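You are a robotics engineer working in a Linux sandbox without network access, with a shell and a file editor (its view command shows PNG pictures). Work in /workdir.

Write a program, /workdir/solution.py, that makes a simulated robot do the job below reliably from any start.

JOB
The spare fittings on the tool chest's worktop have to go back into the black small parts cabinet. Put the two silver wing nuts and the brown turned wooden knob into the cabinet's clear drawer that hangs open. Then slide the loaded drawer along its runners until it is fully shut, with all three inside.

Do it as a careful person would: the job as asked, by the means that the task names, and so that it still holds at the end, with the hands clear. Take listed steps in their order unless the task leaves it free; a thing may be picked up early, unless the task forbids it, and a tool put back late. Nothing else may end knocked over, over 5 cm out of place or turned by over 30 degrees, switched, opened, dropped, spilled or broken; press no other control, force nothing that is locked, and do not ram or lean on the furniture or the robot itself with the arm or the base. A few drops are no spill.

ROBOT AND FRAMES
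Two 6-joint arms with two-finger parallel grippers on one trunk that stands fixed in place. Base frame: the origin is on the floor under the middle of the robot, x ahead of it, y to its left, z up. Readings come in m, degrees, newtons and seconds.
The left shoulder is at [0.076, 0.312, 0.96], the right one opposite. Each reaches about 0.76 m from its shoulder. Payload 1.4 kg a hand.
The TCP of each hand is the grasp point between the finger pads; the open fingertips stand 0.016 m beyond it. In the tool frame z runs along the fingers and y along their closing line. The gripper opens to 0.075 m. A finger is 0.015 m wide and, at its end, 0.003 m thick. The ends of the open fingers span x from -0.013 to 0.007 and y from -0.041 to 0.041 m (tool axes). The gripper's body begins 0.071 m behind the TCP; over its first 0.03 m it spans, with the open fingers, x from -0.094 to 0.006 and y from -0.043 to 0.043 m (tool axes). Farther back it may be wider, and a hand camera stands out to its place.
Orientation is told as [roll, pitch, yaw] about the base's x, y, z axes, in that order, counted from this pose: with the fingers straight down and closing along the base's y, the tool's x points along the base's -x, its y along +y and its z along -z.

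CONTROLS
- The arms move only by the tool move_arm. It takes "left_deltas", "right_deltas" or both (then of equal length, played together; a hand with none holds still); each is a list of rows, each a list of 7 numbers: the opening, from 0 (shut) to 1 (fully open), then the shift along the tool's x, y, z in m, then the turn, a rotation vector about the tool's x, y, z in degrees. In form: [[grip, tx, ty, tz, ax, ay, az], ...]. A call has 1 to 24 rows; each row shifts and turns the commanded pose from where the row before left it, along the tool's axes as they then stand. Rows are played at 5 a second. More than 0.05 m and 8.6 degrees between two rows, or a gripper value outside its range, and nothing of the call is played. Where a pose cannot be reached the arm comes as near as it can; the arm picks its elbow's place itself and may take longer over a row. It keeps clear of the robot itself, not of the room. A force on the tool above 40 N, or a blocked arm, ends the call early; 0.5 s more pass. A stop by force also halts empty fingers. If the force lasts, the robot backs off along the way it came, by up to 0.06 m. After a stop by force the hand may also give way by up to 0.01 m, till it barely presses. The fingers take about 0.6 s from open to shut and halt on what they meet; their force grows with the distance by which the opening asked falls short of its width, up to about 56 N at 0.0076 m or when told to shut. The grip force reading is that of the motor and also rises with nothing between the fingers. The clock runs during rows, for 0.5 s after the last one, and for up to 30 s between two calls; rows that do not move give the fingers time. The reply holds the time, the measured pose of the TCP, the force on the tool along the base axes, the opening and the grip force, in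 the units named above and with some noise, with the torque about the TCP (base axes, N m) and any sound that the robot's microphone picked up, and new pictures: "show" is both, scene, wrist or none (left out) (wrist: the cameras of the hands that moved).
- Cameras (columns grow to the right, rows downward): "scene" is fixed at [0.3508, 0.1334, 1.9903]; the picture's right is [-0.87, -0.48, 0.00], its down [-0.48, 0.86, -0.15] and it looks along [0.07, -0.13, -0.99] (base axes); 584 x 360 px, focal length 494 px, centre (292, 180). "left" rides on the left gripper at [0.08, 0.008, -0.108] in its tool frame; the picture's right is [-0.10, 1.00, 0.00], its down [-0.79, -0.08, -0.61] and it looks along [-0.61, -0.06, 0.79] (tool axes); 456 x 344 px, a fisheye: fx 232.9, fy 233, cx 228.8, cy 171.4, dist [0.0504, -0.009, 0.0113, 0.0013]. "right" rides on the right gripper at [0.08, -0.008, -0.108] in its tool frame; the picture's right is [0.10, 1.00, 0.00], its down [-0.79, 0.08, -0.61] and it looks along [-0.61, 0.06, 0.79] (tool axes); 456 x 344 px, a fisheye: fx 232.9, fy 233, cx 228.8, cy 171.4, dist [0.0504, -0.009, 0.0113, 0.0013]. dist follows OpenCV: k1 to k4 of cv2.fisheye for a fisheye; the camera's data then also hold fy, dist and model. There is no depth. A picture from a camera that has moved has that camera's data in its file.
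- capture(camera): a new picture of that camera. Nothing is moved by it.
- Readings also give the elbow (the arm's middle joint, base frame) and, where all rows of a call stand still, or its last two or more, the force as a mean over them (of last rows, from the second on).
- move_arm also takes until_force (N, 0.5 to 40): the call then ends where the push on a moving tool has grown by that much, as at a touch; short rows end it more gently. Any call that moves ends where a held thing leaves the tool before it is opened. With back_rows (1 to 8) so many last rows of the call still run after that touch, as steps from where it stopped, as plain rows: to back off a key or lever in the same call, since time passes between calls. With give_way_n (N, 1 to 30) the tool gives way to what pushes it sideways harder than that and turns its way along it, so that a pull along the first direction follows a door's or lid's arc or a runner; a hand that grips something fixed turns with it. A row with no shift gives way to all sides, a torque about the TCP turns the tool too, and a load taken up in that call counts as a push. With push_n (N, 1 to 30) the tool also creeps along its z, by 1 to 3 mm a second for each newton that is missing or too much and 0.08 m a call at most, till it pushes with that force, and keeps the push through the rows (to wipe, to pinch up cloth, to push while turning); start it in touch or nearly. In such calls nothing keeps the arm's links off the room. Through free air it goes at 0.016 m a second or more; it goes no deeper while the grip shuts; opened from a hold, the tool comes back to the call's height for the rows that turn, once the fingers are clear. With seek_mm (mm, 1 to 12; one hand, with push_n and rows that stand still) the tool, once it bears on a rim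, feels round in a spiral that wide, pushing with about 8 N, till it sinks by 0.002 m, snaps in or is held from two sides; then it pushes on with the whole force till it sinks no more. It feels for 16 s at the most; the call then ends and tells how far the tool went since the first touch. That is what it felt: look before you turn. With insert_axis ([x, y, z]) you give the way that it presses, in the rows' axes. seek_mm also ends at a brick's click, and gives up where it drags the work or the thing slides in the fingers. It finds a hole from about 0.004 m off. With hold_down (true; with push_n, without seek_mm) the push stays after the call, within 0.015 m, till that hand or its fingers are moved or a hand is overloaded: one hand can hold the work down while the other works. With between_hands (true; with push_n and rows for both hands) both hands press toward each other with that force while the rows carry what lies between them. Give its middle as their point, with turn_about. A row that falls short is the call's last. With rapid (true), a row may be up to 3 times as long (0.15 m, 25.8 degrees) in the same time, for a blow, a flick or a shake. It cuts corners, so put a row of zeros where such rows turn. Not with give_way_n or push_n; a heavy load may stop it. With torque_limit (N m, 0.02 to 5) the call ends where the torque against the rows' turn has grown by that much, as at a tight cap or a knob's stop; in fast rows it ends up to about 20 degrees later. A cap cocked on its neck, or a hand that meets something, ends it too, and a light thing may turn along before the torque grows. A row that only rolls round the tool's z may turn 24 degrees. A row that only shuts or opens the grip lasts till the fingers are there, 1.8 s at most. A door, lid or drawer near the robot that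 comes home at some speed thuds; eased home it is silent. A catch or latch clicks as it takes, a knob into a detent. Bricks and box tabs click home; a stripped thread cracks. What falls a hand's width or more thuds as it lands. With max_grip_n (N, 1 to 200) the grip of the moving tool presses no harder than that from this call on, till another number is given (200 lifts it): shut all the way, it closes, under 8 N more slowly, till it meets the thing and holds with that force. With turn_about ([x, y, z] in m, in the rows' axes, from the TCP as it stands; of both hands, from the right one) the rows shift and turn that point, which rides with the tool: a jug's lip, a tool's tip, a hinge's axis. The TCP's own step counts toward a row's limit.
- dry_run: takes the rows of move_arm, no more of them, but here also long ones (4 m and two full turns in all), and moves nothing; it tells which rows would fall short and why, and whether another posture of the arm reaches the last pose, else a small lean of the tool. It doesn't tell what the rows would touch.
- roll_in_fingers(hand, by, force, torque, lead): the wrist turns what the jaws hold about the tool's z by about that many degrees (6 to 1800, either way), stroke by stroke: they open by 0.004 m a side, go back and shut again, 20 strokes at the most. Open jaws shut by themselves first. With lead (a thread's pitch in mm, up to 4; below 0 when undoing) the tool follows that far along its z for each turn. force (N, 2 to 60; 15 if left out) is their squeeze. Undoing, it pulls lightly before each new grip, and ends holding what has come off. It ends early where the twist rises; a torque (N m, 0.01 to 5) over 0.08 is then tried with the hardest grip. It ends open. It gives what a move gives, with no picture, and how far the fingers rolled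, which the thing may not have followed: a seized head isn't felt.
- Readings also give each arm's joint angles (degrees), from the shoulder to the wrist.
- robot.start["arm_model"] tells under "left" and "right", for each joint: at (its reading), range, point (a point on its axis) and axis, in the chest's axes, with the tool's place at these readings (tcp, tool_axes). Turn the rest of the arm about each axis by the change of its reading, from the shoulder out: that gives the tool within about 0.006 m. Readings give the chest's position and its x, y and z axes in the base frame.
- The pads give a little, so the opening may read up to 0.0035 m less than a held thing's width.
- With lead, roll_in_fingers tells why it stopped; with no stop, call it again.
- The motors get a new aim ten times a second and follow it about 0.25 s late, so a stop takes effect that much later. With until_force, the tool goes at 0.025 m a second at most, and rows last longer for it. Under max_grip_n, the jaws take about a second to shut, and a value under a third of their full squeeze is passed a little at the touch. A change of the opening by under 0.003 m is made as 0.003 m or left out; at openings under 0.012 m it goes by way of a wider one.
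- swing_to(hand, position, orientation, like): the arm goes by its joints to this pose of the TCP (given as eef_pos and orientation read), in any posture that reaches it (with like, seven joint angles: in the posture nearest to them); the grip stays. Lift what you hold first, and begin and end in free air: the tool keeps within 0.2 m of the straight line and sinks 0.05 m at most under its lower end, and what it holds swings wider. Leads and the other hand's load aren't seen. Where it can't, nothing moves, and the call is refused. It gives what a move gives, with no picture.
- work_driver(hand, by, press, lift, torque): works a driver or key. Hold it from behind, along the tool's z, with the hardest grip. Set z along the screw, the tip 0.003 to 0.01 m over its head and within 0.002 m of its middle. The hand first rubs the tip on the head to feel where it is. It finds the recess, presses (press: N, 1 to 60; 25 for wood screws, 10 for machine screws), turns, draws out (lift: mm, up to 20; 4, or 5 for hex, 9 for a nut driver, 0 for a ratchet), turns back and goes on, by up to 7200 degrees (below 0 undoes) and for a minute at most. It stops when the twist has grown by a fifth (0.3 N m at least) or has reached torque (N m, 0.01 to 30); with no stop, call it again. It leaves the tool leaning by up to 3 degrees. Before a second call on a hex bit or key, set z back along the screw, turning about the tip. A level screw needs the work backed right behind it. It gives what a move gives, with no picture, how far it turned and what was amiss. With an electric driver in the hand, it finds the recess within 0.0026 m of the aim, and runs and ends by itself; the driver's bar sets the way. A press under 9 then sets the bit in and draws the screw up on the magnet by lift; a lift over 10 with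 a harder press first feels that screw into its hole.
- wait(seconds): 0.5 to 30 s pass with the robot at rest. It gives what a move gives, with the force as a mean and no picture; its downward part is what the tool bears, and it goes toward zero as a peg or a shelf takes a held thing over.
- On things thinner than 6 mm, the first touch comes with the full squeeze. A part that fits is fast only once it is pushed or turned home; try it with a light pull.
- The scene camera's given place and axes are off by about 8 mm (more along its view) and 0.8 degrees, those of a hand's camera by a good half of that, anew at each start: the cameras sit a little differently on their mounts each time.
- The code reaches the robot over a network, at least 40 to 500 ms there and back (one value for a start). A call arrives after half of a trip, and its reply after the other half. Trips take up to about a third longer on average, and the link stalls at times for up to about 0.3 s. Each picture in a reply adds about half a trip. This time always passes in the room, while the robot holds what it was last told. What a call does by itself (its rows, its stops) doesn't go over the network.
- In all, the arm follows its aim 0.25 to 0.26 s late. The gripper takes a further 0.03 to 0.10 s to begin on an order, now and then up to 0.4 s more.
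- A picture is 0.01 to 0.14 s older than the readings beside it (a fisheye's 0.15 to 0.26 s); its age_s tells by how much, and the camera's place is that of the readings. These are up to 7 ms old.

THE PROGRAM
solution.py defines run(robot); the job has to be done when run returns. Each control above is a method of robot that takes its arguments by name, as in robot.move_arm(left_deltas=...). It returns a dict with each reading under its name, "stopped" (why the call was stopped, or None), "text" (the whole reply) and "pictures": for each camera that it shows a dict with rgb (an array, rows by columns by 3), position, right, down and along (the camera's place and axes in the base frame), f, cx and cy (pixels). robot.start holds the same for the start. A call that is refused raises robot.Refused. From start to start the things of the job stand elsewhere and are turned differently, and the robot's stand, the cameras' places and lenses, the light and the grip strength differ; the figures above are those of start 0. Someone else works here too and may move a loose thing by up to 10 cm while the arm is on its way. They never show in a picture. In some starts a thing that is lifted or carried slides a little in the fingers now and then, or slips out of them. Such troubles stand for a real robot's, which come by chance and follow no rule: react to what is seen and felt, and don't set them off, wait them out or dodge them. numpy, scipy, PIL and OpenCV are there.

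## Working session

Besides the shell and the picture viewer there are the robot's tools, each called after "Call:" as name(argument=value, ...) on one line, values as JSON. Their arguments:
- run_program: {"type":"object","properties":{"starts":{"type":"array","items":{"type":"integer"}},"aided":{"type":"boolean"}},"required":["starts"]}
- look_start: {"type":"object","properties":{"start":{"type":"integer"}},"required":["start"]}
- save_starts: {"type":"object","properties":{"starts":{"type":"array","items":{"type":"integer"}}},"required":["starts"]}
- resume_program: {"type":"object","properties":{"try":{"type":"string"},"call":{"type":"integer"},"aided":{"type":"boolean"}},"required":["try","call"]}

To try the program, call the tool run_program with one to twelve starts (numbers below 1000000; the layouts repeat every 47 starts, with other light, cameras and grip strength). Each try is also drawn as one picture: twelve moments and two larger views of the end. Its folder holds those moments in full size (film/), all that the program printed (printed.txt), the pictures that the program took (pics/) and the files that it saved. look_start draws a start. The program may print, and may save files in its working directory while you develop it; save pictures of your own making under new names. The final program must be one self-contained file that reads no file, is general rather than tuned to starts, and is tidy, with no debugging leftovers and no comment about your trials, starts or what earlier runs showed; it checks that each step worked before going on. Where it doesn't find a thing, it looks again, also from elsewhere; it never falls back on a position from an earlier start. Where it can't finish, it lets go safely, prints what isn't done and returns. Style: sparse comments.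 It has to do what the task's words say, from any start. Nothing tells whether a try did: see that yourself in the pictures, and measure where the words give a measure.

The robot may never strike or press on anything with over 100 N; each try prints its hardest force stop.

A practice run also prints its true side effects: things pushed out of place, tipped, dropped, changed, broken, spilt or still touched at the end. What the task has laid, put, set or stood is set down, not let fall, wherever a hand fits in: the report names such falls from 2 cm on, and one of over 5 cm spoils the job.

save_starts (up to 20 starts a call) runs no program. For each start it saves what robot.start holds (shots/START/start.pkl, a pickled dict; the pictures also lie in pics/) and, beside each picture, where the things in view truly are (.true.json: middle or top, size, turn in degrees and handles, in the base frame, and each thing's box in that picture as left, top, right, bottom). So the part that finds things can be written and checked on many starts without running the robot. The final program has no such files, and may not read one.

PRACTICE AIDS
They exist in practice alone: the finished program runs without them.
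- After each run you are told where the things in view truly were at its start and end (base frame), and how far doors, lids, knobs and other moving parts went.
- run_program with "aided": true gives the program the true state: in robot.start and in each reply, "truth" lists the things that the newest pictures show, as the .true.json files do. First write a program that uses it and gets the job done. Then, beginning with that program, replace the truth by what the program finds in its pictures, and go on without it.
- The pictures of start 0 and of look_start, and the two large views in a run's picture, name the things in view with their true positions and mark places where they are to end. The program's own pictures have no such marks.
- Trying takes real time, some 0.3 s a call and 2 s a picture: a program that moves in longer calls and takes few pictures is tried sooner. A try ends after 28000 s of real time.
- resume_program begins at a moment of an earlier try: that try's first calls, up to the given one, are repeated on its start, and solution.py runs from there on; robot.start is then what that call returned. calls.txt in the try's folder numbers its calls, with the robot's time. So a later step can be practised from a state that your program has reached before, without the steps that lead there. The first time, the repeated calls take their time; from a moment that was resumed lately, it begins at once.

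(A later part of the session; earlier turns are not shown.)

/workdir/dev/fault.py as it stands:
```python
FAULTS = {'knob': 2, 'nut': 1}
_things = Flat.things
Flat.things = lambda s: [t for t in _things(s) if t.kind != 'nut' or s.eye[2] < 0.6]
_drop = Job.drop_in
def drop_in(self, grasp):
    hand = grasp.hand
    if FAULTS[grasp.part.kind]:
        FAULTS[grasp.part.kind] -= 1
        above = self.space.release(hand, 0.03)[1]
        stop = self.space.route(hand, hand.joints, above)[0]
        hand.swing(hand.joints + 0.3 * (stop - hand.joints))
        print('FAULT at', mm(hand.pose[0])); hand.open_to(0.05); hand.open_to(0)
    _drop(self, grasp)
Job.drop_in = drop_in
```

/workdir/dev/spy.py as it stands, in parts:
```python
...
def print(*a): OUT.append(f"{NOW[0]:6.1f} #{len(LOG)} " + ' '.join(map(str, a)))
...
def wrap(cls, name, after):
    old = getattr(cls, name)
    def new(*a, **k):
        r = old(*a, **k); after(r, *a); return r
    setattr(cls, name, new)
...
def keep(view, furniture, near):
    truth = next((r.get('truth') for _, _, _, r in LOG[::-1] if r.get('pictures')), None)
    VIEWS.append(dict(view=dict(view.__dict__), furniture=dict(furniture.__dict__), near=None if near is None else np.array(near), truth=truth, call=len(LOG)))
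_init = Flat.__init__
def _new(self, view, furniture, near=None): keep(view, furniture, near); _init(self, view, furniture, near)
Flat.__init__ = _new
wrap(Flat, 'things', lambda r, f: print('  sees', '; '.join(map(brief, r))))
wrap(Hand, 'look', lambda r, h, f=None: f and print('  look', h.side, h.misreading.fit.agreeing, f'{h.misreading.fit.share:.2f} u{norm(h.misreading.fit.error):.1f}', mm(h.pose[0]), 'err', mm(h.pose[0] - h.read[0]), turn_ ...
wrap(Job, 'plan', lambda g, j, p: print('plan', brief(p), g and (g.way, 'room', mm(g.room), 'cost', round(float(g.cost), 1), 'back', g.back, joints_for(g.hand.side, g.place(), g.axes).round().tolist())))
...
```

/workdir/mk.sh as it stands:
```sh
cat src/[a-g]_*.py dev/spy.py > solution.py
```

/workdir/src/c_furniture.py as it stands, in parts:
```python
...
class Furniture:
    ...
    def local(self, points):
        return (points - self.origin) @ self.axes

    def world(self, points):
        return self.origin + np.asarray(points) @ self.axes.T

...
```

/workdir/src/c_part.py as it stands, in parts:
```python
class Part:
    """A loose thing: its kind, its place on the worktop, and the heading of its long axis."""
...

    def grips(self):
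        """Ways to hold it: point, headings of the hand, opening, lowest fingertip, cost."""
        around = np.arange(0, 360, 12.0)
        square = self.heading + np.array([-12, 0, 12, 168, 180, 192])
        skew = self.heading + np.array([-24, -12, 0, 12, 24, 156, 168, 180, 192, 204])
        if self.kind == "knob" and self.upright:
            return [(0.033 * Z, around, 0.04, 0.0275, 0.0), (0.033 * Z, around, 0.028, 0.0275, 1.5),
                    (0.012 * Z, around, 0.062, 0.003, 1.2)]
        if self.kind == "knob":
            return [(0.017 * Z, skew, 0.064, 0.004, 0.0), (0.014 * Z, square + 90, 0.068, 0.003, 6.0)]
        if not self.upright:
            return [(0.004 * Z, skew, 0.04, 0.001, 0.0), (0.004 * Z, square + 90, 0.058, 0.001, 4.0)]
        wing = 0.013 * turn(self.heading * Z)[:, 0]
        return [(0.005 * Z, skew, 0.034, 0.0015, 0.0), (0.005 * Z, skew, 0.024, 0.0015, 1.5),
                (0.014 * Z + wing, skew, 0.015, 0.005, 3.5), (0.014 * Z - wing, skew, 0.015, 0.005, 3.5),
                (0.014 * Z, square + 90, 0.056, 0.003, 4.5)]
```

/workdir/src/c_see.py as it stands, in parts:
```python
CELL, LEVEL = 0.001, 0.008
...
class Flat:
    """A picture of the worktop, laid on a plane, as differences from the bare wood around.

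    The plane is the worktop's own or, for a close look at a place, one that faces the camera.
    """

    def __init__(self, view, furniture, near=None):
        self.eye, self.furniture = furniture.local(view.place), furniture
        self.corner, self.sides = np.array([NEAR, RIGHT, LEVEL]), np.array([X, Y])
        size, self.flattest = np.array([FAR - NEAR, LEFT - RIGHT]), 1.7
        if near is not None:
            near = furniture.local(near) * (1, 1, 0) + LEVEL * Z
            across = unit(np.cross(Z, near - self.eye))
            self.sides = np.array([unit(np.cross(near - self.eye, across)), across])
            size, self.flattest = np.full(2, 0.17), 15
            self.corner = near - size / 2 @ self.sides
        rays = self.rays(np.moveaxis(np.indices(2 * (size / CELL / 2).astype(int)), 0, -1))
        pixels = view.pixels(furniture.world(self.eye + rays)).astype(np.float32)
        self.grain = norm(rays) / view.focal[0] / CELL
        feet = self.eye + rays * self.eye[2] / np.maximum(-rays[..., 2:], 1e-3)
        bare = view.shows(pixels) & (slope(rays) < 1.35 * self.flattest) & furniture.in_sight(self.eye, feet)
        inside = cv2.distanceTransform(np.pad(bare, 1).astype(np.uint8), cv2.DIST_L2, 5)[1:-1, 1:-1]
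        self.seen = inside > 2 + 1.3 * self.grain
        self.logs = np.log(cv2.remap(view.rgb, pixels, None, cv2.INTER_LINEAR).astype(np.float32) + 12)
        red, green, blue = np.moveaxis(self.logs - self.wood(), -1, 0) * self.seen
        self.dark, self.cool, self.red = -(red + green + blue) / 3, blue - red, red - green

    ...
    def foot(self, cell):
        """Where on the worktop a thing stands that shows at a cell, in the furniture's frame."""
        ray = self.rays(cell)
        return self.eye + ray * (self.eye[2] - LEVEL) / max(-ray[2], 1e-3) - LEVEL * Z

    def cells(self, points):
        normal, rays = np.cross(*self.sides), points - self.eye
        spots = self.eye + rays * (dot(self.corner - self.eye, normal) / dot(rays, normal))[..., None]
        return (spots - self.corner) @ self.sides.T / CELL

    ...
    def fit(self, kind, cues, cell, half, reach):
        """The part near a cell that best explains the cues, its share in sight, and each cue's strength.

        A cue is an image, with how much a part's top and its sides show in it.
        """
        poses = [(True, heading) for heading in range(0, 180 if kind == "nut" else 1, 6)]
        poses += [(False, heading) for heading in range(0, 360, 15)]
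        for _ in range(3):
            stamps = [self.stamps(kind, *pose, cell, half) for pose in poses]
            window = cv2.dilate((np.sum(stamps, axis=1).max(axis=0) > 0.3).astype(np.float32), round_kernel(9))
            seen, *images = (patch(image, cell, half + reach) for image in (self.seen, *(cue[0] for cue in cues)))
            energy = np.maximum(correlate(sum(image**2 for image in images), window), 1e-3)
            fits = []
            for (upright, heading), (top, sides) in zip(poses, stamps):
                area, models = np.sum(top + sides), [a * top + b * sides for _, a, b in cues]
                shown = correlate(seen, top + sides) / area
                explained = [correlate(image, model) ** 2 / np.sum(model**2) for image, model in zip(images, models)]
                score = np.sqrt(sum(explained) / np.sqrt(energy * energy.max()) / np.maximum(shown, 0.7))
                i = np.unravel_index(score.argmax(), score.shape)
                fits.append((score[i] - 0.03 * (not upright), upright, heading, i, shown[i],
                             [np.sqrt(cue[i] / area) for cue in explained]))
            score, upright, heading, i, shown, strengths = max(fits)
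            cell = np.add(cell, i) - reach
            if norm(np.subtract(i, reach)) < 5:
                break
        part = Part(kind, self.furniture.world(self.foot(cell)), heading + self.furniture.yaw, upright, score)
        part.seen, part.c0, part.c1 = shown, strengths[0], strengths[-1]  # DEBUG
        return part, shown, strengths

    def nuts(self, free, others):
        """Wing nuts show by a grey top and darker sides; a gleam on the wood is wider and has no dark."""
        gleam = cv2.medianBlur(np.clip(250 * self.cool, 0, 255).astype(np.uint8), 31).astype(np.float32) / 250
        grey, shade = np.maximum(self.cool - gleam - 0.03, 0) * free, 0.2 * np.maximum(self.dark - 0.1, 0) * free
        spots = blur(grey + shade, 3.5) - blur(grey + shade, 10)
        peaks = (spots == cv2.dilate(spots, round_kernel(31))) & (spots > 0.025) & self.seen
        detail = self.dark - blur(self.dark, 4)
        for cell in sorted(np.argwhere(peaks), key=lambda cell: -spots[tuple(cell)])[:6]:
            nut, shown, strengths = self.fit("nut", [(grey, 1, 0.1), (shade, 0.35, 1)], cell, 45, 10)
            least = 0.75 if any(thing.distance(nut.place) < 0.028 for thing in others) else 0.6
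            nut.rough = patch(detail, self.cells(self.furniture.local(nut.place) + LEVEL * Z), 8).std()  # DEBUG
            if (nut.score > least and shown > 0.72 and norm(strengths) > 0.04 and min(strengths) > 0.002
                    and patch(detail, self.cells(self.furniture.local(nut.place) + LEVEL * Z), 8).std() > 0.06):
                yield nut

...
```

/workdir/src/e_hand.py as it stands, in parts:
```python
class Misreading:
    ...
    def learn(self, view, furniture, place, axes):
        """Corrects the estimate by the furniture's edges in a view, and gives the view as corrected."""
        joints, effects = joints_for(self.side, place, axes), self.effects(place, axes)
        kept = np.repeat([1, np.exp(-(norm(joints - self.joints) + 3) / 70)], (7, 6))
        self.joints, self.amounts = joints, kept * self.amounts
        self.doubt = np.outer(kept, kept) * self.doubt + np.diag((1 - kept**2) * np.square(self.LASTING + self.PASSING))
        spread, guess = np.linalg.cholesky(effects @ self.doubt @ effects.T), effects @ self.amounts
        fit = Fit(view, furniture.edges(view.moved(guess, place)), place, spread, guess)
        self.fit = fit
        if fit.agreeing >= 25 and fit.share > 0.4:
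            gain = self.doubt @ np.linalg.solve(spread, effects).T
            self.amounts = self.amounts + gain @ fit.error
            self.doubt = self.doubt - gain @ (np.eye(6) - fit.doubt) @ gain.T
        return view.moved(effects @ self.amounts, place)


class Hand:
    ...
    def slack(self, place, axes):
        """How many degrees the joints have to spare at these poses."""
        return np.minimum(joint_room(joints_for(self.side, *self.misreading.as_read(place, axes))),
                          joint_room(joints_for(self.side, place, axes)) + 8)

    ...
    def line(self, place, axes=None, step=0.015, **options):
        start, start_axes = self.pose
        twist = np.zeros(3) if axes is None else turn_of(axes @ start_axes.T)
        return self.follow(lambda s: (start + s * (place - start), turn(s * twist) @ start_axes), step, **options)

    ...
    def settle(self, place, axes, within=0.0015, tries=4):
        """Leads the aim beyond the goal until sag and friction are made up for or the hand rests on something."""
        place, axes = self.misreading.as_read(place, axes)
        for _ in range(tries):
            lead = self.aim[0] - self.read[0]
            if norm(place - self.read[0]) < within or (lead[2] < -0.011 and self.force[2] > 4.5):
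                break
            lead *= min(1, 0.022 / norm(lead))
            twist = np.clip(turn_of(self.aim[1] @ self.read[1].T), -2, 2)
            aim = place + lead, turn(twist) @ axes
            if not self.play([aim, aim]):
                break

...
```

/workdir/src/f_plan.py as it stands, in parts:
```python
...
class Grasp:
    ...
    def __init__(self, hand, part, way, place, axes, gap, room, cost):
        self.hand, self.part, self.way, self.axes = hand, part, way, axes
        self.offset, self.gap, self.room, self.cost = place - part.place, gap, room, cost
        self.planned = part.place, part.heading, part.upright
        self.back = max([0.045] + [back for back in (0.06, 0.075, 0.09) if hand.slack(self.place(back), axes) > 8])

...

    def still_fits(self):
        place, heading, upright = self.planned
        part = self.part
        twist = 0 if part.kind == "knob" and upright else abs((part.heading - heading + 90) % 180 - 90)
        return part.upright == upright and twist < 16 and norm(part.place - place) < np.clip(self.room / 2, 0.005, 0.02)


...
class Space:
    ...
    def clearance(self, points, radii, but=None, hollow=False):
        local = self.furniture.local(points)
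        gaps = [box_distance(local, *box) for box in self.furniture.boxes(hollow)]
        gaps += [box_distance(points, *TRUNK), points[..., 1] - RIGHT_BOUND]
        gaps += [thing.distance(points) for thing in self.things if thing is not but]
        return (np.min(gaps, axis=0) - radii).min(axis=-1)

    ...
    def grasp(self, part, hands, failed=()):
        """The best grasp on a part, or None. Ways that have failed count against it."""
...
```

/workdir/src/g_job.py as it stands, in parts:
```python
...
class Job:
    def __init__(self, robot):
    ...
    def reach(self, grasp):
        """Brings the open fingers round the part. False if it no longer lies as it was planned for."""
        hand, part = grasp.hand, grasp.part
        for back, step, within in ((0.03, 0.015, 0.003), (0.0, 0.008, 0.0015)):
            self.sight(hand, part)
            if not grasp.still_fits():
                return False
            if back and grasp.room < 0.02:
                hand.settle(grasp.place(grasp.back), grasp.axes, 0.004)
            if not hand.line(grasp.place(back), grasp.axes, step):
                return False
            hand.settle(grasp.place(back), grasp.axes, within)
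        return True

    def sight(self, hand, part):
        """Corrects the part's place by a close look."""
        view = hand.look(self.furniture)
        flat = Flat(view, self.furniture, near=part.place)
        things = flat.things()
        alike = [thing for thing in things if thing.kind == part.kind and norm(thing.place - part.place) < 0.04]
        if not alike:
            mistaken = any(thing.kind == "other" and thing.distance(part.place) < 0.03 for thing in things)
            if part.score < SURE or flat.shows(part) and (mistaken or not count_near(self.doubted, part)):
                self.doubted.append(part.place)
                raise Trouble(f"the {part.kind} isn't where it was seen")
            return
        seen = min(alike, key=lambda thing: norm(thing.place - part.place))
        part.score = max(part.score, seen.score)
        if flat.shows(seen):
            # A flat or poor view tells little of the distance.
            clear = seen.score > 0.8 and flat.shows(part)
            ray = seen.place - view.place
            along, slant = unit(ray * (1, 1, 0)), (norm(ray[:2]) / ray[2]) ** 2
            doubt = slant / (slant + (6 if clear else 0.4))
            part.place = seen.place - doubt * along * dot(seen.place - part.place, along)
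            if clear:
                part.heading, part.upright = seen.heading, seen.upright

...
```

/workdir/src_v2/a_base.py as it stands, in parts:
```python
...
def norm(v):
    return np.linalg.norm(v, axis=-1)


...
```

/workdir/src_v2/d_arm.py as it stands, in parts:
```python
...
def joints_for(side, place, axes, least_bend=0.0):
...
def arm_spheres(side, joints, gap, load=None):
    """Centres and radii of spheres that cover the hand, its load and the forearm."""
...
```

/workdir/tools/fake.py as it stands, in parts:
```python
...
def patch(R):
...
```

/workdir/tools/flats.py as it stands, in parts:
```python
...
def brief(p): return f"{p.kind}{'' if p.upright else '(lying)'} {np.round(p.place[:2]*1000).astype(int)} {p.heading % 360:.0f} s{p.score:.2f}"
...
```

```bash
cd /workdir; cp -r src src_v3; python3 - <<'EOF'
import re
def sub(path, a, b):
    s = open(path).read(); assert s.count(a) == 1, (path, a, s.count(a)); open(path, 'w').write(s.replace(a, b))

# part
sub('src/c_part.py', '''    def grips(self):
        """Ways to hold it: point, headings of the hand, opening, lowest fingertip, cost."""
        around = np.arange(0, 360, 12.0)
        square = self.heading + np.array([-12, 0, 12, 168, 180, 192])
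        skew''', '''    def lies_like(self, upright, heading):
        twist = abs((self.heading - heading + 90) % 180 - 90)
        return self.upright == upright and (twist < 16 or self.kind == "knob" and upright)

    def grips(self):
        """Ways to hold it: point, headings of the hand, opening, lowest fingertip, cost."""
        around = np.arange(0, 360, 12.0)
        lengthwise = self.heading + np.array([78, 90, 102, 258, 270, 282])
        skew''')
sub('src/c_part.py', "(0.014 * Z, square + 90, 0.068, 0.003, 6.0)", "(0.014 * Z, around, 0.068, 0.003, 6.0)")
sub('src/c_part.py', "(0.004 * Z, square + 90, 0.058, 0.001, 4.0)", "(0.004 * Z, around, 0.056, 0.001, 4.0)")
sub('src/c_part.py', "(0.014 * Z, square + 90, 0.056, 0.003, 4.5)]", "(0.014 * Z, lengthwise, 0.056, 0.003, 4.5), (0.005 * Z, around, 0.048, 0.0015, 6.0)]")

# see
sub('src/c_see.py', "or, for a close look at a place, one that faces the camera.", "or, for a close look at an expected part, one that faces the camera.")
sub('src/c_see.py', '''    def __init__(self, view, furniture, near=None):
        self.eye, self.furniture = furniture.local(view.place), furniture
''', '''    def __init__(self, view, furniture, expected=None):
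        self.eye, self.furniture, self.expected = furniture.local(view.place), furniture, expected
''')
sub('src/c_see.py', '''        if near is not None:
            near = furniture.local(near) * (1, 1, 0) + LEVEL * Z
''', '''        if expected is not None:
            near = furniture.local(expected.place) + LEVEL * Z
''')
sub('src/c_see.py', '''                fits.append((score[i] - 0.03 * (not upright), upright, heading, i, shown[i],
                             [np.sqrt(cue[i] / area) for cue in explained]))
            score, upright, heading, i, shown, strengths = max(fits)
''', '''                best, heading = score[i] - 0.03 * (not upright), heading + self.furniture.yaw
                favoured = self.expected is not None and self.expected.lies_like(upright, heading)
                fits.append((best + 0.04 * favoured, best, upright, heading, i, shown[i],
                             [np.sqrt(cue[i] / area) for cue in explained]))
            _, score, upright, heading, i, shown, strengths = max(fits)
''')
sub('src/c_see.py', '''        part = Part(kind, self.furniture.world(self.foot(cell)), heading + self.furniture.yaw, upright, score)
        part.seen, part.c0, part.c1 = shown, strengths[0], strengths[-1]  # DEBUG
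        return part, shown, strengths
''', '''        return Part(kind, self.furniture.world(self.foot(cell)), heading, upright, score), shown, strengths
''')
sub('src/c_see.py', '''            nut.rough = patch(detail, self.cells(self.furniture.local(nut.place) + LEVEL * Z), 8).std()  # DEBUG
            if (nut.score > least and shown > 0.72 and norm(strengths) > 0.04 and min(strengths) > 0.002
                    and patch(detail, self.cells(self.furniture.local(nut.place) + LEVEL * Z), 8).std() > 0.06):
''', '''            rough = patch(detail, self.cells(self.furniture.local(nut.place) + LEVEL * Z), 8).std() > 0.06
            if nut.score > least and rough and shown > 0.72 and norm(strengths) > 0.04 and min(strengths) > 0.002:
''')

# plan
sub('src/f_plan.py', '''    def still_fits(self):
        place, heading, upright = self.planned
        part = self.part
        twist = 0 if part.kind == "knob" and upright else abs((part.heading - heading + 90) % 180 - 90)
        return part.upright == upright and twist < 16 and norm(part.place - place) < np.clip(self.room / 2, 0.005, 0.02)
''', '''    def still_fits(self, space):
        """Whether it holds for what is now known of the part."""
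        hand, part, (place, upright, heading) = self.hand, self.part, self.planned
        spheres = arm_spheres(hand.side, joints_for(hand.side, self.place(), self.axes), self.gap)
        return (part.lies_like(upright, heading) and norm(part.place - place) < 0.02
                and hand.slack(self.place(), self.axes) > -2
                and space.clearance(*spheres, but=part) > min(self.room, 0.014) - 0.004)
''')
sub('src/f_plan.py', "self.planned = part.place, part.heading, part.upright", "self.planned = part.place, part.upright, part.heading")

# job
sub('src/g_job.py', '''        for back, step, within in ((0.03, 0.015, 0.003), (0.0, 0.008, 0.0015)):
            self.sight(hand, part)
            if not grasp.still_fits():
                return False
            if back and grasp.room < 0.02:
                hand.settle(grasp.place(grasp.back), grasp.axes, 0.004)
            if not hand.line(grasp.place(back), grasp.axes, step):
                return False
            hand.settle(grasp.place(back), grasp.axes, within)
''', '''        for start, end, step, within in ((grasp.back, 0.03, 0.015, 0.003), (0.03, 0.0, 0.008, 0.0015)):
            self.sight(hand, part)
            if not grasp.still_fits(self.space):
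                return False
            hand.settle(grasp.place(start), grasp.axes, 0.006, tries=2)
            if not hand.line(grasp.place(end), grasp.axes, step):
                return False
            hand.settle(grasp.place(end), grasp.axes, within)
''')
sub('src/g_job.py', "flat = Flat(view, self.furniture, near=part.place)", "flat = Flat(view, self.furniture, expected=part)")
sub('src/e_hand.py', "        self.fit = fit\n", "")
sub('dev/spy.py', "def _new(self, view, furniture, near=None): keep(view, furniture, near); _init(self, view, furniture, near)",
 "def _new(self, view, furniture, expected=None): keep(view, furniture, expected); _init(self, view, furniture, expected)")
sub('dev/spy.py', "near=None if near is None else np.array(near),", "near=None if near is None else np.array(near.place), expected=None if near is None else dict(near.__dict__),")
sub('dev/spy.py', "wrap(Hand, 'look', lambda r, h, f=None: f and print('  look', h.side, h.misreading.fit.agreeing, f'{h.misreading.fit.share:.2f} u{norm(h.misreading.fit.error):.1f}',",
 "FITS = [None]\nwrap(Fit, '__init__', lambda r, f, *a: FITS.__setitem__(0, f))\nwrap(Hand, 'look', lambda r, h, f=None: f and print('  look', h.side, FITS[0].agreeing, f'{FITS[0].share:.2f} u{norm(FITS[0].error):.1f}',")
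EOF
cat tools/fake.py; grep -n "near\|\.seen\|c0\|rough" tools/ev.py tools/flats.py tools/mkset.py; cat tools/e.sh 2>/dev/null
```

```text
"""logic test: kinematic robot, true perception; usage: fake.py first last slip_chance"""
import os,pickle,sys,glob,json,time,traceback,numpy as np
G={};exec(''.join(open(f).read() for f in sorted(glob.glob('/workdir/src/[a-g]_*.py'))),G);globals().update({k:v for k,v in G.items() if k[:2]!='__'})
class W: pass
class Fake:
    class Refused(Exception): pass
    def __init__(s,n,slip,seed):
        s.start=pickle.load(open(f'/workdir/shots/{n}/start.pkl','rb'));s.rng=np.random.default_rng(seed);s.slip=slip
        T=json.load(open(f'/workdir/shots/{n}/pics/000_scene.true.json'))['things'];D=[x for x in T if 'inside' in x['name']][0]['top']
        s.f=Furniture(D[0]+0.056,D[1]+0.129,0.);s.f.column=-0.129
        s.things=[Part('nut' if 'nut' in x['name'] else 'knob',x['centre'],x['yaw'],score=0.9) for x in T if x['name'] in('wing nut','turned wooden knob')]
        s.things+=[Part('other',x['centre'],x['yaw'],half=(x['size'][0]/2,x['size'][1]/2)) for x in T if x['name']=='eraser']
        s.pose={k:(np.array(s.start[k+'_eef_pos']),Rotation.from_euler('xyz',s.start[k+'_orientation'],degrees=True).as_matrix()@FINGERS_DOWN) for k in SIDES}
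        s.gap={k:0.075 for k in SIDES};s.held={k:None for k in SIDES};s.inside=[];s.t=0;s.worst=(1,);s.notes=[];s.eye=np.array(s.start['pictures']['scene']['position']);s.mover=s.rng.random()<0.5
    def scatter(s,p,c,sd):
        for _ in range(1000):
            q=c+s.rng.normal(0,sd,3);q[2]=TOP;l=s.f.local(q+0.01*Z);r=0.02 if p.kind=='knob' else 0.014
            if NEAR+.02<l[0] and abs(l[1])<0.28 and l[0]<-0.02 and box_distance(l,*s.f.drawer())>r and all(t is p or t.distance(q)>r for t in s.things): return q
    def fall(s,k,slipped):
        p=s.held[k];s.held[k]=None;P=s.pose[k][0]+s.pose[k][1]@PAD;l=s.f.local(P);lo,hi=s.f.drawer()
        if lo[0]<l[0]<0 and lo[1]<l[1]<hi[1] and l[2]>0.05: s.inside.append(p);return
        if not slipped and l[2]>0.045: s.notes.append('LET FALL')
        q=Part(p.kind,s.scatter(p,P,0.25*l[2]),s.rng.uniform(0,360),upright=bool(s.rng.random()<0.3),score=0.9) if slipped else p
        s.things.append(q);s.notes.append(f"{'slip' if slipped else 'set'} {q.kind} {np.round(s.f.local(q.place)[:2],3)} {q.upright} {q.heading:.0f}")
    def reply(s,stopped=None,**x):
        r=dict(stopped=stopped,text='',pictures={},time_s=s.t,**x)
        for k,(p,a) in s.pose.items(): r.update({k+'_eef_pos':p.tolist(),k+'_orientation':Rotation.from_matrix(a@FINGERS_DOWN.T).as_euler('xyz',degrees=True).tolist(),k+'_finger_gap':s.gap[k],k+'_force':[0,0,0]})
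        return r
    def wait(s,seconds): return s.reply()
    def capture(s,camera): return s.start
    def move_arm(s,**kw):
        k='left' if 'left_deltas' in kw else 'right';rows=np.array(kw[k+'_deltas']);x={};s.t+=0.7
        if len(rows)>24 or norm(rows[:,1:4]).max()>0.05 or norm(rows[:,4:]).max()>8.6: raise s.Refused(f'row too long {norm(rows[:,1:4]).max()} {norm(rows[:,4:]).max()}')
        for r in rows:
            p,a=s.pose[k];p,a=s.pose[k]=p+a@r[1:4],a@turn(r[4:]);s.t+=0.2;g=r[0]*0.075
            if s.held[k] is not None:
                if g>0.001: s.fall(k,False);s.gap[k]=g
                elif norm(r[1:4])>0.002 and s.rng.random()<s.slip: s.fall(k,True);s.gap[k]=0;return s.reply('the held thing left the tool')
            else:
                near=[t for t in s.things if t.kind!='other' and t.distance(p+a@PAD)<0.003]
                if g==0 and s.gap[k]>0 and near: s.held[k]=near[0];s.things.remove(near[0]);s.gap[k]=0.011
                else: s.gap[k]=g
            for t in s.things:
                if s.mover and t.kind!='other' and norm(p-t.place)<0.1: s.mover=False;t.place=s.scatter(t,t.place,0.05);s.notes.append(f'moved {t.kind} {np.round(s.f.local(t.place)[:2],3)} {t.heading:.0f}')
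            l=s.f.local(p+0.016*a[:,2])
            if s.gap[k]==0 and abs(l[1]+0.129)<0.05 and 0.09<l[2]<0.14 and a[0,2]>0.8 and -l[0]<s.f.out:
                s.f.out=max(0,-l[0])
                if s.f.out==0: x['heard']='click'
            elif s.f.out>0.1:
                pts,rad=arm_spheres(k,joints_for(k,p,a),s.gap[k]);c=Space(s.f).clearance(pts,rad,hollow=True);s.worst=min(s.worst,(round(float(c),3),round(s.t)))
        return s.reply(**x)
def patch(R):
    class V:
        def __init__(s,place,see=None): s.place,s.axes,s.n,s.see=place,np.eye(3),len(R.inside),see
        def pixels(s,p): return p
        def shows(s,p,border=0): return np.ones(len(p),bool)
    class F:
        def __init__(s,view,f,near=None): s.view,s.near=view,near
        def shows(s,p):
            if s.view.see is None and (p.place[:2].round(3).tolist() in R.glare): return False
            if s.view.see is not None and not s.view.see(p.place+box_corners((-.012,-.012,0),(.012,.012,.015))).all(): return False
            if s.near is None and slope(p.place-s.view.place)>1.7: return False
            ray=np.linspace(p.place+0.008*Z,s.view.place,400)[1:]
            return all(box_distance(R.f.local(ray),*b).min()>0 for b in R.f.solids())
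        def things(s): return [Part(t.kind,t.place+R.rng.normal(0,0.0007,3),t.heading,t.upright,t.score,t.half) for t in R.things if s.shows(t) and (s.near is None or norm(t.place-s.near)<0.08)]
    def find(v): f=Furniture(*R.f.origin[:2],0.);return f
    class Ft:
        def __init__(s,v,*a): s.view=v
    G.update(Flat=F,find_furniture=find,Fit=Ft,drawers_out=lambda v,f:{-0.129:R.f.out,0.:0,0.129:0},drawer_changed=lambda a,b,f:a.n!=b.n,print=lambda *a:R.notes.append(' '.join(map(str,a))[:70]))
    Hand.hide_in=lambda s,p:None
    def cal(s,pic): v=View(pic);s.mount=(v.place-s.read[0])@s.read[1],s.read[1].T@v.axes
    def look(s,f=None):
        R.looks+=1;v=s.mounted(R.start['pictures'][s.side]);p,a=s.pose
        return V(p+a@v.place,lambda q:v.shows(v.pixels((q-p)@a)))
    R.looks=0;R.glare=[t.place[:2].round(3).tolist() for t in R.things if t.kind!='other' and R.rng.random()<float(os.environ.get('GLARE',0))]
    Hand.calibrate=cal;Hand.look=look;Job.picture_from_above=lambda s:V(R.eye)
if __name__=='__main__':
    for n in range(int(sys.argv[1]),int(sys.argv[2])):
        R=Fake(n%47,float(sys.argv[3]),n);patch(R);t=time.time()
        try: G['run'](R)
        except Exception: traceback.print_exc()
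        ok=len(R.inside)==3 and R.f.out<0.002
        if not ok or R.worst[0]<0.003 or 'LET FALL' in R.notes or len(sys.argv)>4: print(n,'ok' if ok else 'FAIL',round(R.t),R.looks,R.worst,round(time.time()-t),R.notes[-7:],flush=True)
tools/ev.py:16:    w=SET[i];v,f=load_view(w);t0=time.time();fl=Flat(v,f,w['near']);found=fl.things();dt=time.time()-t0
tools/ev.py:26:        if k not in used and slope(f.local(np.array(t['centre']))-fl.eye)<fl.flattest-0.1 and patch(fl.seen,c,8).mean()>0.6: rows.append(dict(base,kind='missed '+KIND[t['name']],true=False,place=np.array(t['centre']),cell=c,seen=patch(fl.seen,c,15).mean(),tilt=t['tilt']))
tools/ev.py:31:        if r['i']!=last: w=SET[r['i']];v,f=load_view(w);fl=Flat(v,f,w['near']);last=r['i']
tools/ev.py:33:        L=[a]+[np.dstack([patch({'cool':128+400*fl.cool,'dark':200-200*fl.dark}[n] if n in('cool','dark') else 255*getattr(fl,n),r['cell'],half)*patch(fl.seen,r['cell'],half)]*3) for n in layers]
tools/ev.py:38:def report(Rw,feats=('score','contrast','c0','c1','rough','seen','spot','around')):
tools/flats.py:11:        v,f=load_view(w);fl=Flat(v,f,w['near']);T=fl.things();print(w['call'],[brief(t) for t in T])
tools/flats.py:12:        a=np.clip(np.exp(fl.logs)-12,0,255)[...,::-1].astype(np.uint8);b=cv2.cvtColor(np.clip(128+fl.cool*400,0,255).astype(np.uint8)*fl.seen,cv2.COLOR_GRAY2BGR)
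tools/mkset.py:14:    w=dict(view=slim(v),furniture=f.__dict__,near=None,truth=T,run=f'shot{n}',call=0,cls='scene');pickle.dump(w,open(cache,'wb'));return w
tools/mkset.py:23:            w['furniture']['out']=0.125;w['run']=p.split('/')[1];w['cls']='close' if w['near'] is not None else 'scene' if w['view']['dist'] is None else 'wide';out.append(w)
tools/mkset.py:25:        if d['side']=='scene' or not d['tag'].startswith(('pre','near','survey','look')): continue
tools/mkset.py:26:        f=Furniture(*d['origin'][:2],0.);f.column=-0.129;near=None
tools/mkset.py:27:        if d['tag'].startswith(('pre','near')):
tools/mkset.py:30:            if m and min(m)[0]<0.06: near=np.array(min(m)[1])+(0.002,-0.003,0)
tools/mkset.py:31:        out.append(dict(view={k:x for k,x in d['view'].items() if k not in('light','warmth')},furniture=f.__dict__,near=near,truth=d['truth'],run='d1 '+str(d['run']),call=d['tag'],cls='wide' if near is None else 'close'))
P="$1" OMP_NUM_THREADS=1 OPENBLAS_NUM_THREADS=1 python3 tools/ev.py
```

```bash
cd /workdir; sed -i 's/def __init__(s,view,f,near=None): s.view,s.near=view,near/def __init__(s,view,f,expected=None): s.view,s.near=view,None if expected is None else expected.place/' tools/fake.py
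sed -i "s/Flat(v,f,w\['near'\])/Flat(v,f,exp_of(w))/g" tools/ev.py tools/flats.py; head -12 tools/ev.py; cat tools/flats.py
export OMP_NUM_THREADS=1; (python3 tools/fake.py 0 24 0 > /tmp/f1.txt 2>&1 &) ; python3 tools/fake.py 24 47 0 > /tmp/f2.txt 2>&1; sleep 15; cat /tmp/f1.txt /tmp/f2.txt
```

```text
"""evaluates Flat.things on v/set.pkl; writes v/ev.pkl"""
import sys;sys.path.insert(0,'/workdir/tools')
from flats import *
from multiprocessing import Pool
import time
KIND={'wing nut':'nut','turned wooden knob':'knob','eraser':'other'}
SET=pickle.load(open('v/set.pkl','rb'))
def truths(w,f):
    out=[]
    for t in w['truth']:
        if t['name'] in KIND and t['centre'][2]<0.895:
            l=f.local(np.array(t['centre']))
import sys;sys.path.insert(0,'/workdir/tools')
from replay import *
def load_view(w):
    v=View(dict(rgb=w['view']['rgb'],position=[0,0,0],right=X,down=Y,along=Z,f=1,cx=0,cy=0));v.__dict__.update(w['view'])
    f=object.__new__(Furniture);f.__dict__.update(w['furniture']);return v,f
def brief(p): return f"{p.kind}{'' if p.upright else '(lying)'} {np.round(p.place[:2]*1000).astype(int)} {p.heading % 360:.0f} s{p.score:.2f}"
if __name__=='__main__':
    V=pickle.load(open(sys.argv[1]+'/views.pkl','rb'));rows=[]
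    for w in V:
        if str(w['call']) not in sys.argv[2:]: continue
        v,f=load_view(w);fl=Flat(v,f,exp_of(w));T=fl.things();print(w['call'],[brief(t) for t in T])
        a=np.clip(np.exp(fl.logs)-12,0,255)[...,::-1].astype(np.uint8);b=cv2.cvtColor(np.clip(128+fl.cool*400,0,255).astype(np.uint8)*fl.seen,cv2.COLOR_GRAY2BGR)
        for t in T:
            if t.kind=='other': continue
            for q in fl.cells(f.local(t.place)+SHAPES[t.kind][t.upright][0][::9]@turn((t.heading-f.yaw)*Z).T): b[int(np.clip(q[0],0,len(b)-1)),int(np.clip(q[1],0,b.shape[1]-1)),2]=255
        im=np.vstack([a,b]);rows.append(cv2.resize(im,None,fx=340/im.shape[1],fy=340/im.shape[1],interpolation=cv2.INTER_NEAREST)[:680])
    H=max(r.shape[0] for r in rows)
    cv2.imwrite('v/a.png',np.hstack([cv2.copyMakeBorder(r,0,H-r.shape[0],0,0,0) for r in rows]))
<string>:818: RuntimeWarning: divide by zero encountered in scalar divide
```

```bash
cd /workdir; sed -i 's|lead \*= min(1, 0.022 / norm(lead))|lead *= 0.022 / max(norm(lead), 0.022)|' src/e_hand.py
python3 - <<'EOF'
s=open('tools/flats.py').read()
s=s.replace("def brief(p)","def exp_of(w):\n    if w['near'] is None: return None\n    p=Part('nut',w['near'],upright=None);p.__dict__.update(w.get('expected') or {});return p\ndef brief(p)")
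open('tools/flats.py','w').write(s)
s=open('dev/fault.py').read()
s=s.replace("_things = Flat.things\nFlat.things = lambda s: [t for t in _things(s) if t.kind != 'nut' or s.eye[2] < 0.6]\n","")
s=s.replace("FAULTS = {'knob': 2, 'nut': 1}","FAULTS = {'knob': 1, 'nut': 2}")
open('dev/fault.py','w').write(s)
EOF
export OMP_NUM_THREADS=1; (python3 tools/fake.py 0 30 0.01 > /tmp/f1.txt 2>&1 &) ; python3 tools/fake.py 30 60 0.01 > /tmp/f2.txt 2>&1; sleep 20; cut -c1-420 /tmp/f1.txt /tmp/f2.txt; sh mk.sh; cat dev/fault.py >> solution.py
```

```text
31 ok 197 23 (0.002, 104) 10 ['slip knob [-0.157 -0.117] False 237', 'Trying again: the knob has slipped out.', 'Trying again: the knob has slipped out.', 'Done: the wing nuts and the knob are in the drawer, and it is shut.']
38 ok 198 19 (-0.001, 144) 10 ['moved knob [-0.188  0.057] 92', 'slip knob [-0.151 -0.094] False 167', 'Trying again: the knob has slipped out.', 'slip nut [-0.22  -0.041] True 142', 'Trying again: the nut has slipped out.', 'Done: the wing nuts and the knob are in the drawer, and it is shut.']
47 ok 200 17 (-0.001, 147) 10 ['slip nut [-0.264 -0.054] False 55', 'Trying again: the nut has slipped out.', 'slip nut [-0.14  -0.061] False 129', 'Trying again: the nut has slipped out.', 'Done: the wing nuts and the knob are in the drawer, and it is shut.']
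```

Call:
run_program(starts=[63,56,57,65], aided=true)

```text
start 63: the program ran to its end; ended at 308 s after 141 calls; force stops 0; side effects: none; picture: runs/018_start63/film.png
truly, at the start (base frame, m): wing nut middle [0.578, 0.042, 0.88], turned 159.0 degrees; bottom right small parts cabinet drawer inside top [0.717, -0.009, 0.882], turned -90.0 degrees; wing nut middle [0.403, -0.019, 0.88], turned 71.0 degrees; turned wooden knob middle [0.454, -0.155, 0.889], turned 77.0 degrees; bottom right small parts cabinet drawer middle [0.716, -0.009, 0.93], slid to 0.1248 (shut 0.0, open 0.125); eraser middle [0.45, 0.146, 0.876], turned -90.0 degrees; ruler middle [0.28, 0.52, 0.851], turned 0.0 degrees; sanding block middle [0.22, 0.59, 0.865], turned -10.0 degrees; wax tin lid middle [0.42, 0.63, 0.881], turned -90.0 degrees; wax tin middle [0.42, 0.63, 0.866], turned -90.0 degrees; top tool chest drawer middle [0.576, 0.12, 0.744], slid to 0.0 (shut 0.0, open 0.445); second tool chest drawer middle [0.576, 0.12, 0.609], slid to 0.0 (shut 0.0, open 0.445)
truly, at the end (base frame, m): wing nut middle [0.873, -0.005, 0.887], turned 97.0 degrees; bottom right small parts cabinet drawer inside top [0.842, -0.009, 0.882], turned -90.0 degrees; wing nut middle [0.844, -0.042, 0.887], turned 31.0 degrees; turned wooden knob middle [0.789, -0.004, 0.897], turned -164.0 degrees; bottom right small parts cabinet drawer middle [0.84, -0.009, 0.93], slid to -0.0 (shut 0.0, open 0.125); ruler middle [0.28, 0.52, 0.851], turned 0.0 degrees; wax tin lid middle [0.42, 0.63, 0.881], turned -90.0 degrees; wax tin middle [0.42, 0.63, 0.866], turned -90.0 degrees; eraser middle [0.45, 0.146, 0.876], turned -90.0 degrees; oil bottle middle [0.51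, 0.77, 0.929], turned -90.0 degrees
truly, parts that move: bottom right small parts cabinet drawer slides from 0 (shut) to 125 (open) mm: 124.8 at the start, -0 to 124.8 on the way, -0 at the end; top tool chest drawer slides from 0 (shut) to 445 (open) mm: 0 at the start, 0 to 0 on the way, 0 at the end; second tool chest drawer slides from 0 (shut) to 445 (open) mm: 0 at the start, 0 to 0 on the way, 0 at the end; top left small parts cabinet drawer slides from 0 (shut) to 125 (open) mm: 0 at the start, 0 to 0 on the way, 0 at the end; top middle small parts cabinet drawer slides from 0 (shut) to 125 (open) mm: 0 at the start, 0 to 0 on the way, 0 at the end; bottom left small parts cabinet drawer slides from 0 (shut) to 125 (open) mm: 0 at the start, 0 to 0 on the way, 0 at the end; bottom middle small parts cabinet drawer slides from 0 (shut) to 125 (open) mm: 0 at the start, 0 to 0 on the way, 0 at the end; top right small parts cabinet drawer slides from 0 (shut) to 125 (open) mm: 0 at the start, 0 to 0 on the way, 0 at the end
  57.1 #25 Trying again: the knob has slipped out.
 149.5 #71 Trying again: the nut has slipped out.
 180.6 #85 Trying again: the nut has slipped out.
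 306.9 #141 Done: the wing nuts and the knob are in the drawer, and it is shut.

start 56: the program ran to its end; ended at 374 s after 190 calls; force stops 0; side effects: none; picture: runs/018_start56/film.png
truly, at the start (base frame, m): wing nut middle [0.566, 0.09, 0.88], turned 178.0 degrees; bottom right small parts cabinet drawer inside top [0.717, -0.009, 0.882], turned -90.0 degrees; wing nut middle [0.459, 0.04, 0.88], turned 125.0 degrees; turned wooden knob middle [0.466, -0.056, 0.889], turned 172.0 degrees; bottom right small parts cabinet drawer middle [0.716, -0.009, 0.93], slid to 0.1248 (shut 0.0, open 0.125); eraser middle [0.45, 0.158, 0.876], turned -90.0 degrees; ruler middle [0.28, 0.52, 0.851], turned 0.0 degrees; sanding block middle [0.22, 0.59, 0.865], turned -10.0 degrees; wax tin lid middle [0.42, 0.63, 0.881], turned -90.0 degrees; wax tin middle [0.42, 0.63, 0.866], turned -90.0 degrees; top tool chest drawer middle [0.576, 0.12, 0.744], slid to 0.0 (shut 0.0, open 0.445); second tool chest drawer middle [0.576, 0.12, 0.609], slid to 0.0 (shut 0.0, open 0.445)
truly, at the end (base frame, m): wing nut middle [0.839, -0.005, 0.891], turned -107.0 degrees; bottom right small parts cabinet drawer inside top [0.842, -0.009, 0.882], turned -90.0 degrees; wing nut middle [0.848, -0.007, 0.891], turned -45.0 degrees; turned wooden knob middle [0.879, -0.003, 0.901], turned 89.0 degrees; bottom right small parts cabinet drawer middle [0.84, -0.009, 0.93], slid to -0.0 (shut 0.0, open 0.125); ruler middle [0.28, 0.52, 0.851], turned 0.0 degrees; wax tin lid middle [0.42, 0.63, 0.881], turned -90.0 degrees; wax tin middle [0.42, 0.63, 0.866], turned -90.0 degrees; eraser middle [0.45, 0.158, 0.876], turned -90.0 degrees; oil bottle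 middle [0.51, 0.77, 0.929], turned -90.0 degrees
truly, parts that move: bottom right small parts cabinet drawer slides from 0 (shut) to 125 (open) mm: 124.8 at the start, -0 to 124.8 on the way, -0 at the end; top tool chest drawer slides from 0 (shut) to 445 (open) mm: 0 at the start, 0 to 0 on the way, 0 at the end; second tool chest drawer slides from 0 (shut) to 445 (open) mm: 0 at the start, 0 to 0 on the way, 0 at the end; top left small parts cabinet drawer slides from 0 (shut) to 125 (open) mm: 0 at the start, 0 to 0 on the way, 0 at the end; top middle small parts cabinet drawer slides from 0 (shut) to 125 (open) mm: 0 at the start, 0 to 0 on the way, 0 at the end; bottom left small parts cabinet drawer slides from 0 (shut) to 125 (open) mm: 0 at the start, 0 to 0 on the way, 0 at the end; bottom middle small parts cabinet drawer slides from 0 (shut) to 125 (open) mm: 0 at the start, 0 to 0 on the way, -0 at the end; top right small parts cabinet drawer slides from 0 (shut) to 125 (open) mm: 0 at the start, 0 to 0 on the way, 0 at the end
  50.8 #24 Trying again: the knob has slipped out.
  80.9 #40 Trying again: the nut has slipped out.
 149.3 #75 Trying again: the nut has slipped out.
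 174.8 #88 Trying again: the fingers shut beside the nut.
 186.8 #93 Trying again: the nut isn't where it was seen.
 273.8 #140 Trying again: the fingers shut beside the nut.
 374.1 #190 Done: the wing nuts and the knob are in the drawer, and it is shut.

start 57: the program ran to its end; ended at 283 s after 143 calls; force stops 0; side effects: none; picture: runs/018_start57/film.png
truly, at the start (base frame, m): wing nut middle [0.544, 0.079, 0.88], turned 139.0 degrees; bottom right small parts cabinet drawer inside top [0.667, 0.041, 0.882], turned -90.0 degrees; wing nut middle [0.39, 0.087, 0.88], turned 167.0 degrees; turned wooden knob middle [0.525, -0.04, 0.889], turned -116.0 degrees; bottom right small parts cabinet drawer middle [0.666, 0.041, 0.93], slid to 0.1248 (shut 0.0, open 0.125); ruler middle [0.23, 0.57, 0.851], turned 0.0 degrees; sanding block middle [0.17, 0.64, 0.865], turned -10.0 degrees; wax tin lid middle [0.37, 0.68, 0.881], turned -90.0 degrees; wax tin middle [0.37, 0.68, 0.866], turned -90.0 degrees; wood shaving middle [0.109, 0.717, 0.853], turned 39.0 degrees; wood shaving middle [0.285, 0.75, 0.852], turned 18.0 degrees; eraser middle [0.4, 0.175, 0.876], turned -90.0 degrees; oil bottle cap middle [0.46, 0.82, 1.003], turned -90.0 degrees; oil bottle middle [0.46, 0.82, 0.929], turned -90.0 degrees; walnut panel middle [0.15, 0.86, 0.861], turned -93.0 degrees
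truly, at the end (base frame, m): wing nut middle [0.842, 0.027, 0.891], turned -135.0 degrees; bottom right small parts cabinet drawer inside top [0.792, 0.041, 0.882], turned -90.0 degrees; wing nut middle [0.846, 0.023, 0.9], turned 162.0 degrees; turned wooden knob middle [0.849, 0.072, 0.897], turned 19.0 degrees; bottom right small parts cabinet drawer middle [0.79, 0.041, 0.93], slid to -0.0 (shut 0.0, open 0.125); eraser middle [0.4, 0.175, 0.876], turned -90.0 degrees
truly, parts that move: bottom right small parts cabinet drawer slides from 0 (shut) to 125 (open) mm: 124.8 at the start, -0 to 124.8 on the way, -0 at the end; top tool chest drawer slides from 0 (shut) to 445 (open) mm: 0 at the start, 0 to 0 on the way, 0 at the end; top left small parts cabinet drawer slides from 0 (shut) to 125 (open) mm: 0 at the start, 0 to 0 on the way, 0 at the end; bottom left small parts cabinet drawer slides from 0 (shut) to 125 (open) mm: 0 at the start, 0 to 0 on the way, 0 at the end; top middle small parts cabinet drawer slides from 0 (shut) to 125 (open) mm: 0 at the start, 0 to 0 on the way, 0 at the end; bottom middle small parts cabinet drawer slides from 0 (shut) to 125 (open) mm: 0 at the start, 0 to 0 on the way, 0 at the end; top right small parts cabinet drawer slides from 0 (shut) to 125 (open) mm: 0 at the start, 0 to 0 on the way, 0 at the end; second tool chest drawer slides from 0 (shut) to 445 (open) mm: 0 at the start, 0 to 0 on the way, 0 at the end
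  45.4 #21 Trying again: the knob has slipped out.
  73.3 #35 Trying again: the nut has slipped out.
 105.2 #52 Trying again: the nut has slipped out.
 207.0 #102 Trying again: the nut isn't where it was seen.
 283.2 #143 Done: the wing nuts and the knob are in the drawer, and it is shut.

start 65: the program ran to its end; ended at 324 s after 137 calls; force stops 0; side effects: none; picture: runs/018_start65/film.png
truly, at the start (base frame, m): wing nut middle [0.47, 0.381, 0.88], turned 45.0 degrees; bottom right small parts cabinet drawer inside top [0.667, -0.009, 0.882], turned -90.0 degrees; wing nut middle [0.545, 0.199, 0.88], turned 166.0 degrees; turned wooden knob middle [0.619, 0.194, 0.889], turned -67.0 degrees; bottom right small parts cabinet drawer middle [0.666, -0.009, 0.93], slid to 0.1248 (shut 0.0, open 0.125); ruler middle [0.23, 0.52, 0.851], turned 0.0 degrees; sanding block middle [0.17, 0.59, 0.865], turned -10.0 degrees; eraser middle [0.4, 0.387, 0.876], turned -90.0 degrees; wax tin lid middle [0.37, 0.63, 0.881], turned -90.0 degrees; wax tin middle [0.37, 0.63, 0.866], turned -90.0 degrees; wood shaving middle [0.285, 0.7, 0.852], turned 18.0 degrees; wood shaving middle [0.109, 0.667, 0.853], turned 39.0 degrees; oil bottle cap middle [0.46, 0.77, 1.003], turned -90.0 degrees; oil bottle middle [0.46, 0.77, 0.929], turned -90.0 degrees; walnut panel middle [0.15, 0.81, 0.861], turned -93.0 degrees; leather strop middle [0.0, 0.745, 0.86], turned -90.0 degrees
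truly, at the end (base frame, m): wing nut middle [0.797, -0.007, 0.887], turned -169.0 degrees; bottom right small parts cabinet drawer inside top [0.792, -0.009, 0.882], turned -90.0 degrees; wing nut middle [0.771, 0.029, 0.887], turned 49.0 degrees; turned wooden knob middle [0.8, -0.028, 0.901], turned 61.0 degrees; bottom right small parts cabinet drawer middle [0.79, -0.009, 0.93], slid to -0.0 (shut 0.0, open 0.125); ruler middle [0.23, 0.52, 0.851], turned 0.0 degrees; sanding block middle [0.17, 0.59, 0.865], turned -10.0 degrees; eraser middle [0.4, 0.387, 0.876], turned -90.0 degrees; wax tin lid middle [0.37, 0.63, 0.881], turned -90.0 degrees; wax tin middle [0.37, 0.63, 0.866], turned -90.0 degrees; walnut panel middle [0.15, 0.81, 0.861], turned -93.0 degrees; oil bottle middle [0.46, 0.77, 0.929], turned -90.0 degrees; leather strop middle [0.0, 0.745, 0.86], turned -90.0 degrees; pencil middle [0.245, 0.85, 0.854], turned -86.0 degrees
truly, parts that move: bottom right small parts cabinet drawer slides from 0 (shut) to 125 (open) mm: 124.8 at the start, -0 to 124.8 on the way, -0 at the end; top tool chest drawer slides from 0 (shut) to 445 (open) mm: 0 at the start, 0 to 0 on the way, 0 at the end; top left small parts cabinet drawer slides from 0 (shut) to 125 (open) mm: 0 at the start, 0 to 0 on the way, 0 at the end; top middle small parts cabinet drawer slides from 0 (shut) to 125 (open) mm: 0 at the start, 0 to 0 on the way, 0 at the end; bottom left small parts cabinet drawer slides from 0 (shut) to 125 (open) mm: 0 at the start, 0 to 0 on the way, 0 at the end; bottom middle small parts cabinet drawer slides from 0 (shut) to 125 (open) mm: 0 at the start, 0 to 0 on the way, -0 at the end; top right small parts cabinet drawer slides from 0 (shut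) to 125 (open) mm: 0 at the start, 0 to 0 on the way, 0 at the end; second tool chest drawer slides from 0 (shut) to 445 (open) mm: 0 at the start, 0 to 0 on the way, 0 at the end
  63.3 #24 Trying again: the knob has slipped out.
  96.9 #38 Trying again: the nut has slipped out.
 128.0 #52 Trying again: the nut has slipped out.
 323.1 #137 Done: the wing nuts and the knob are in the drawer, and it is shut.
```

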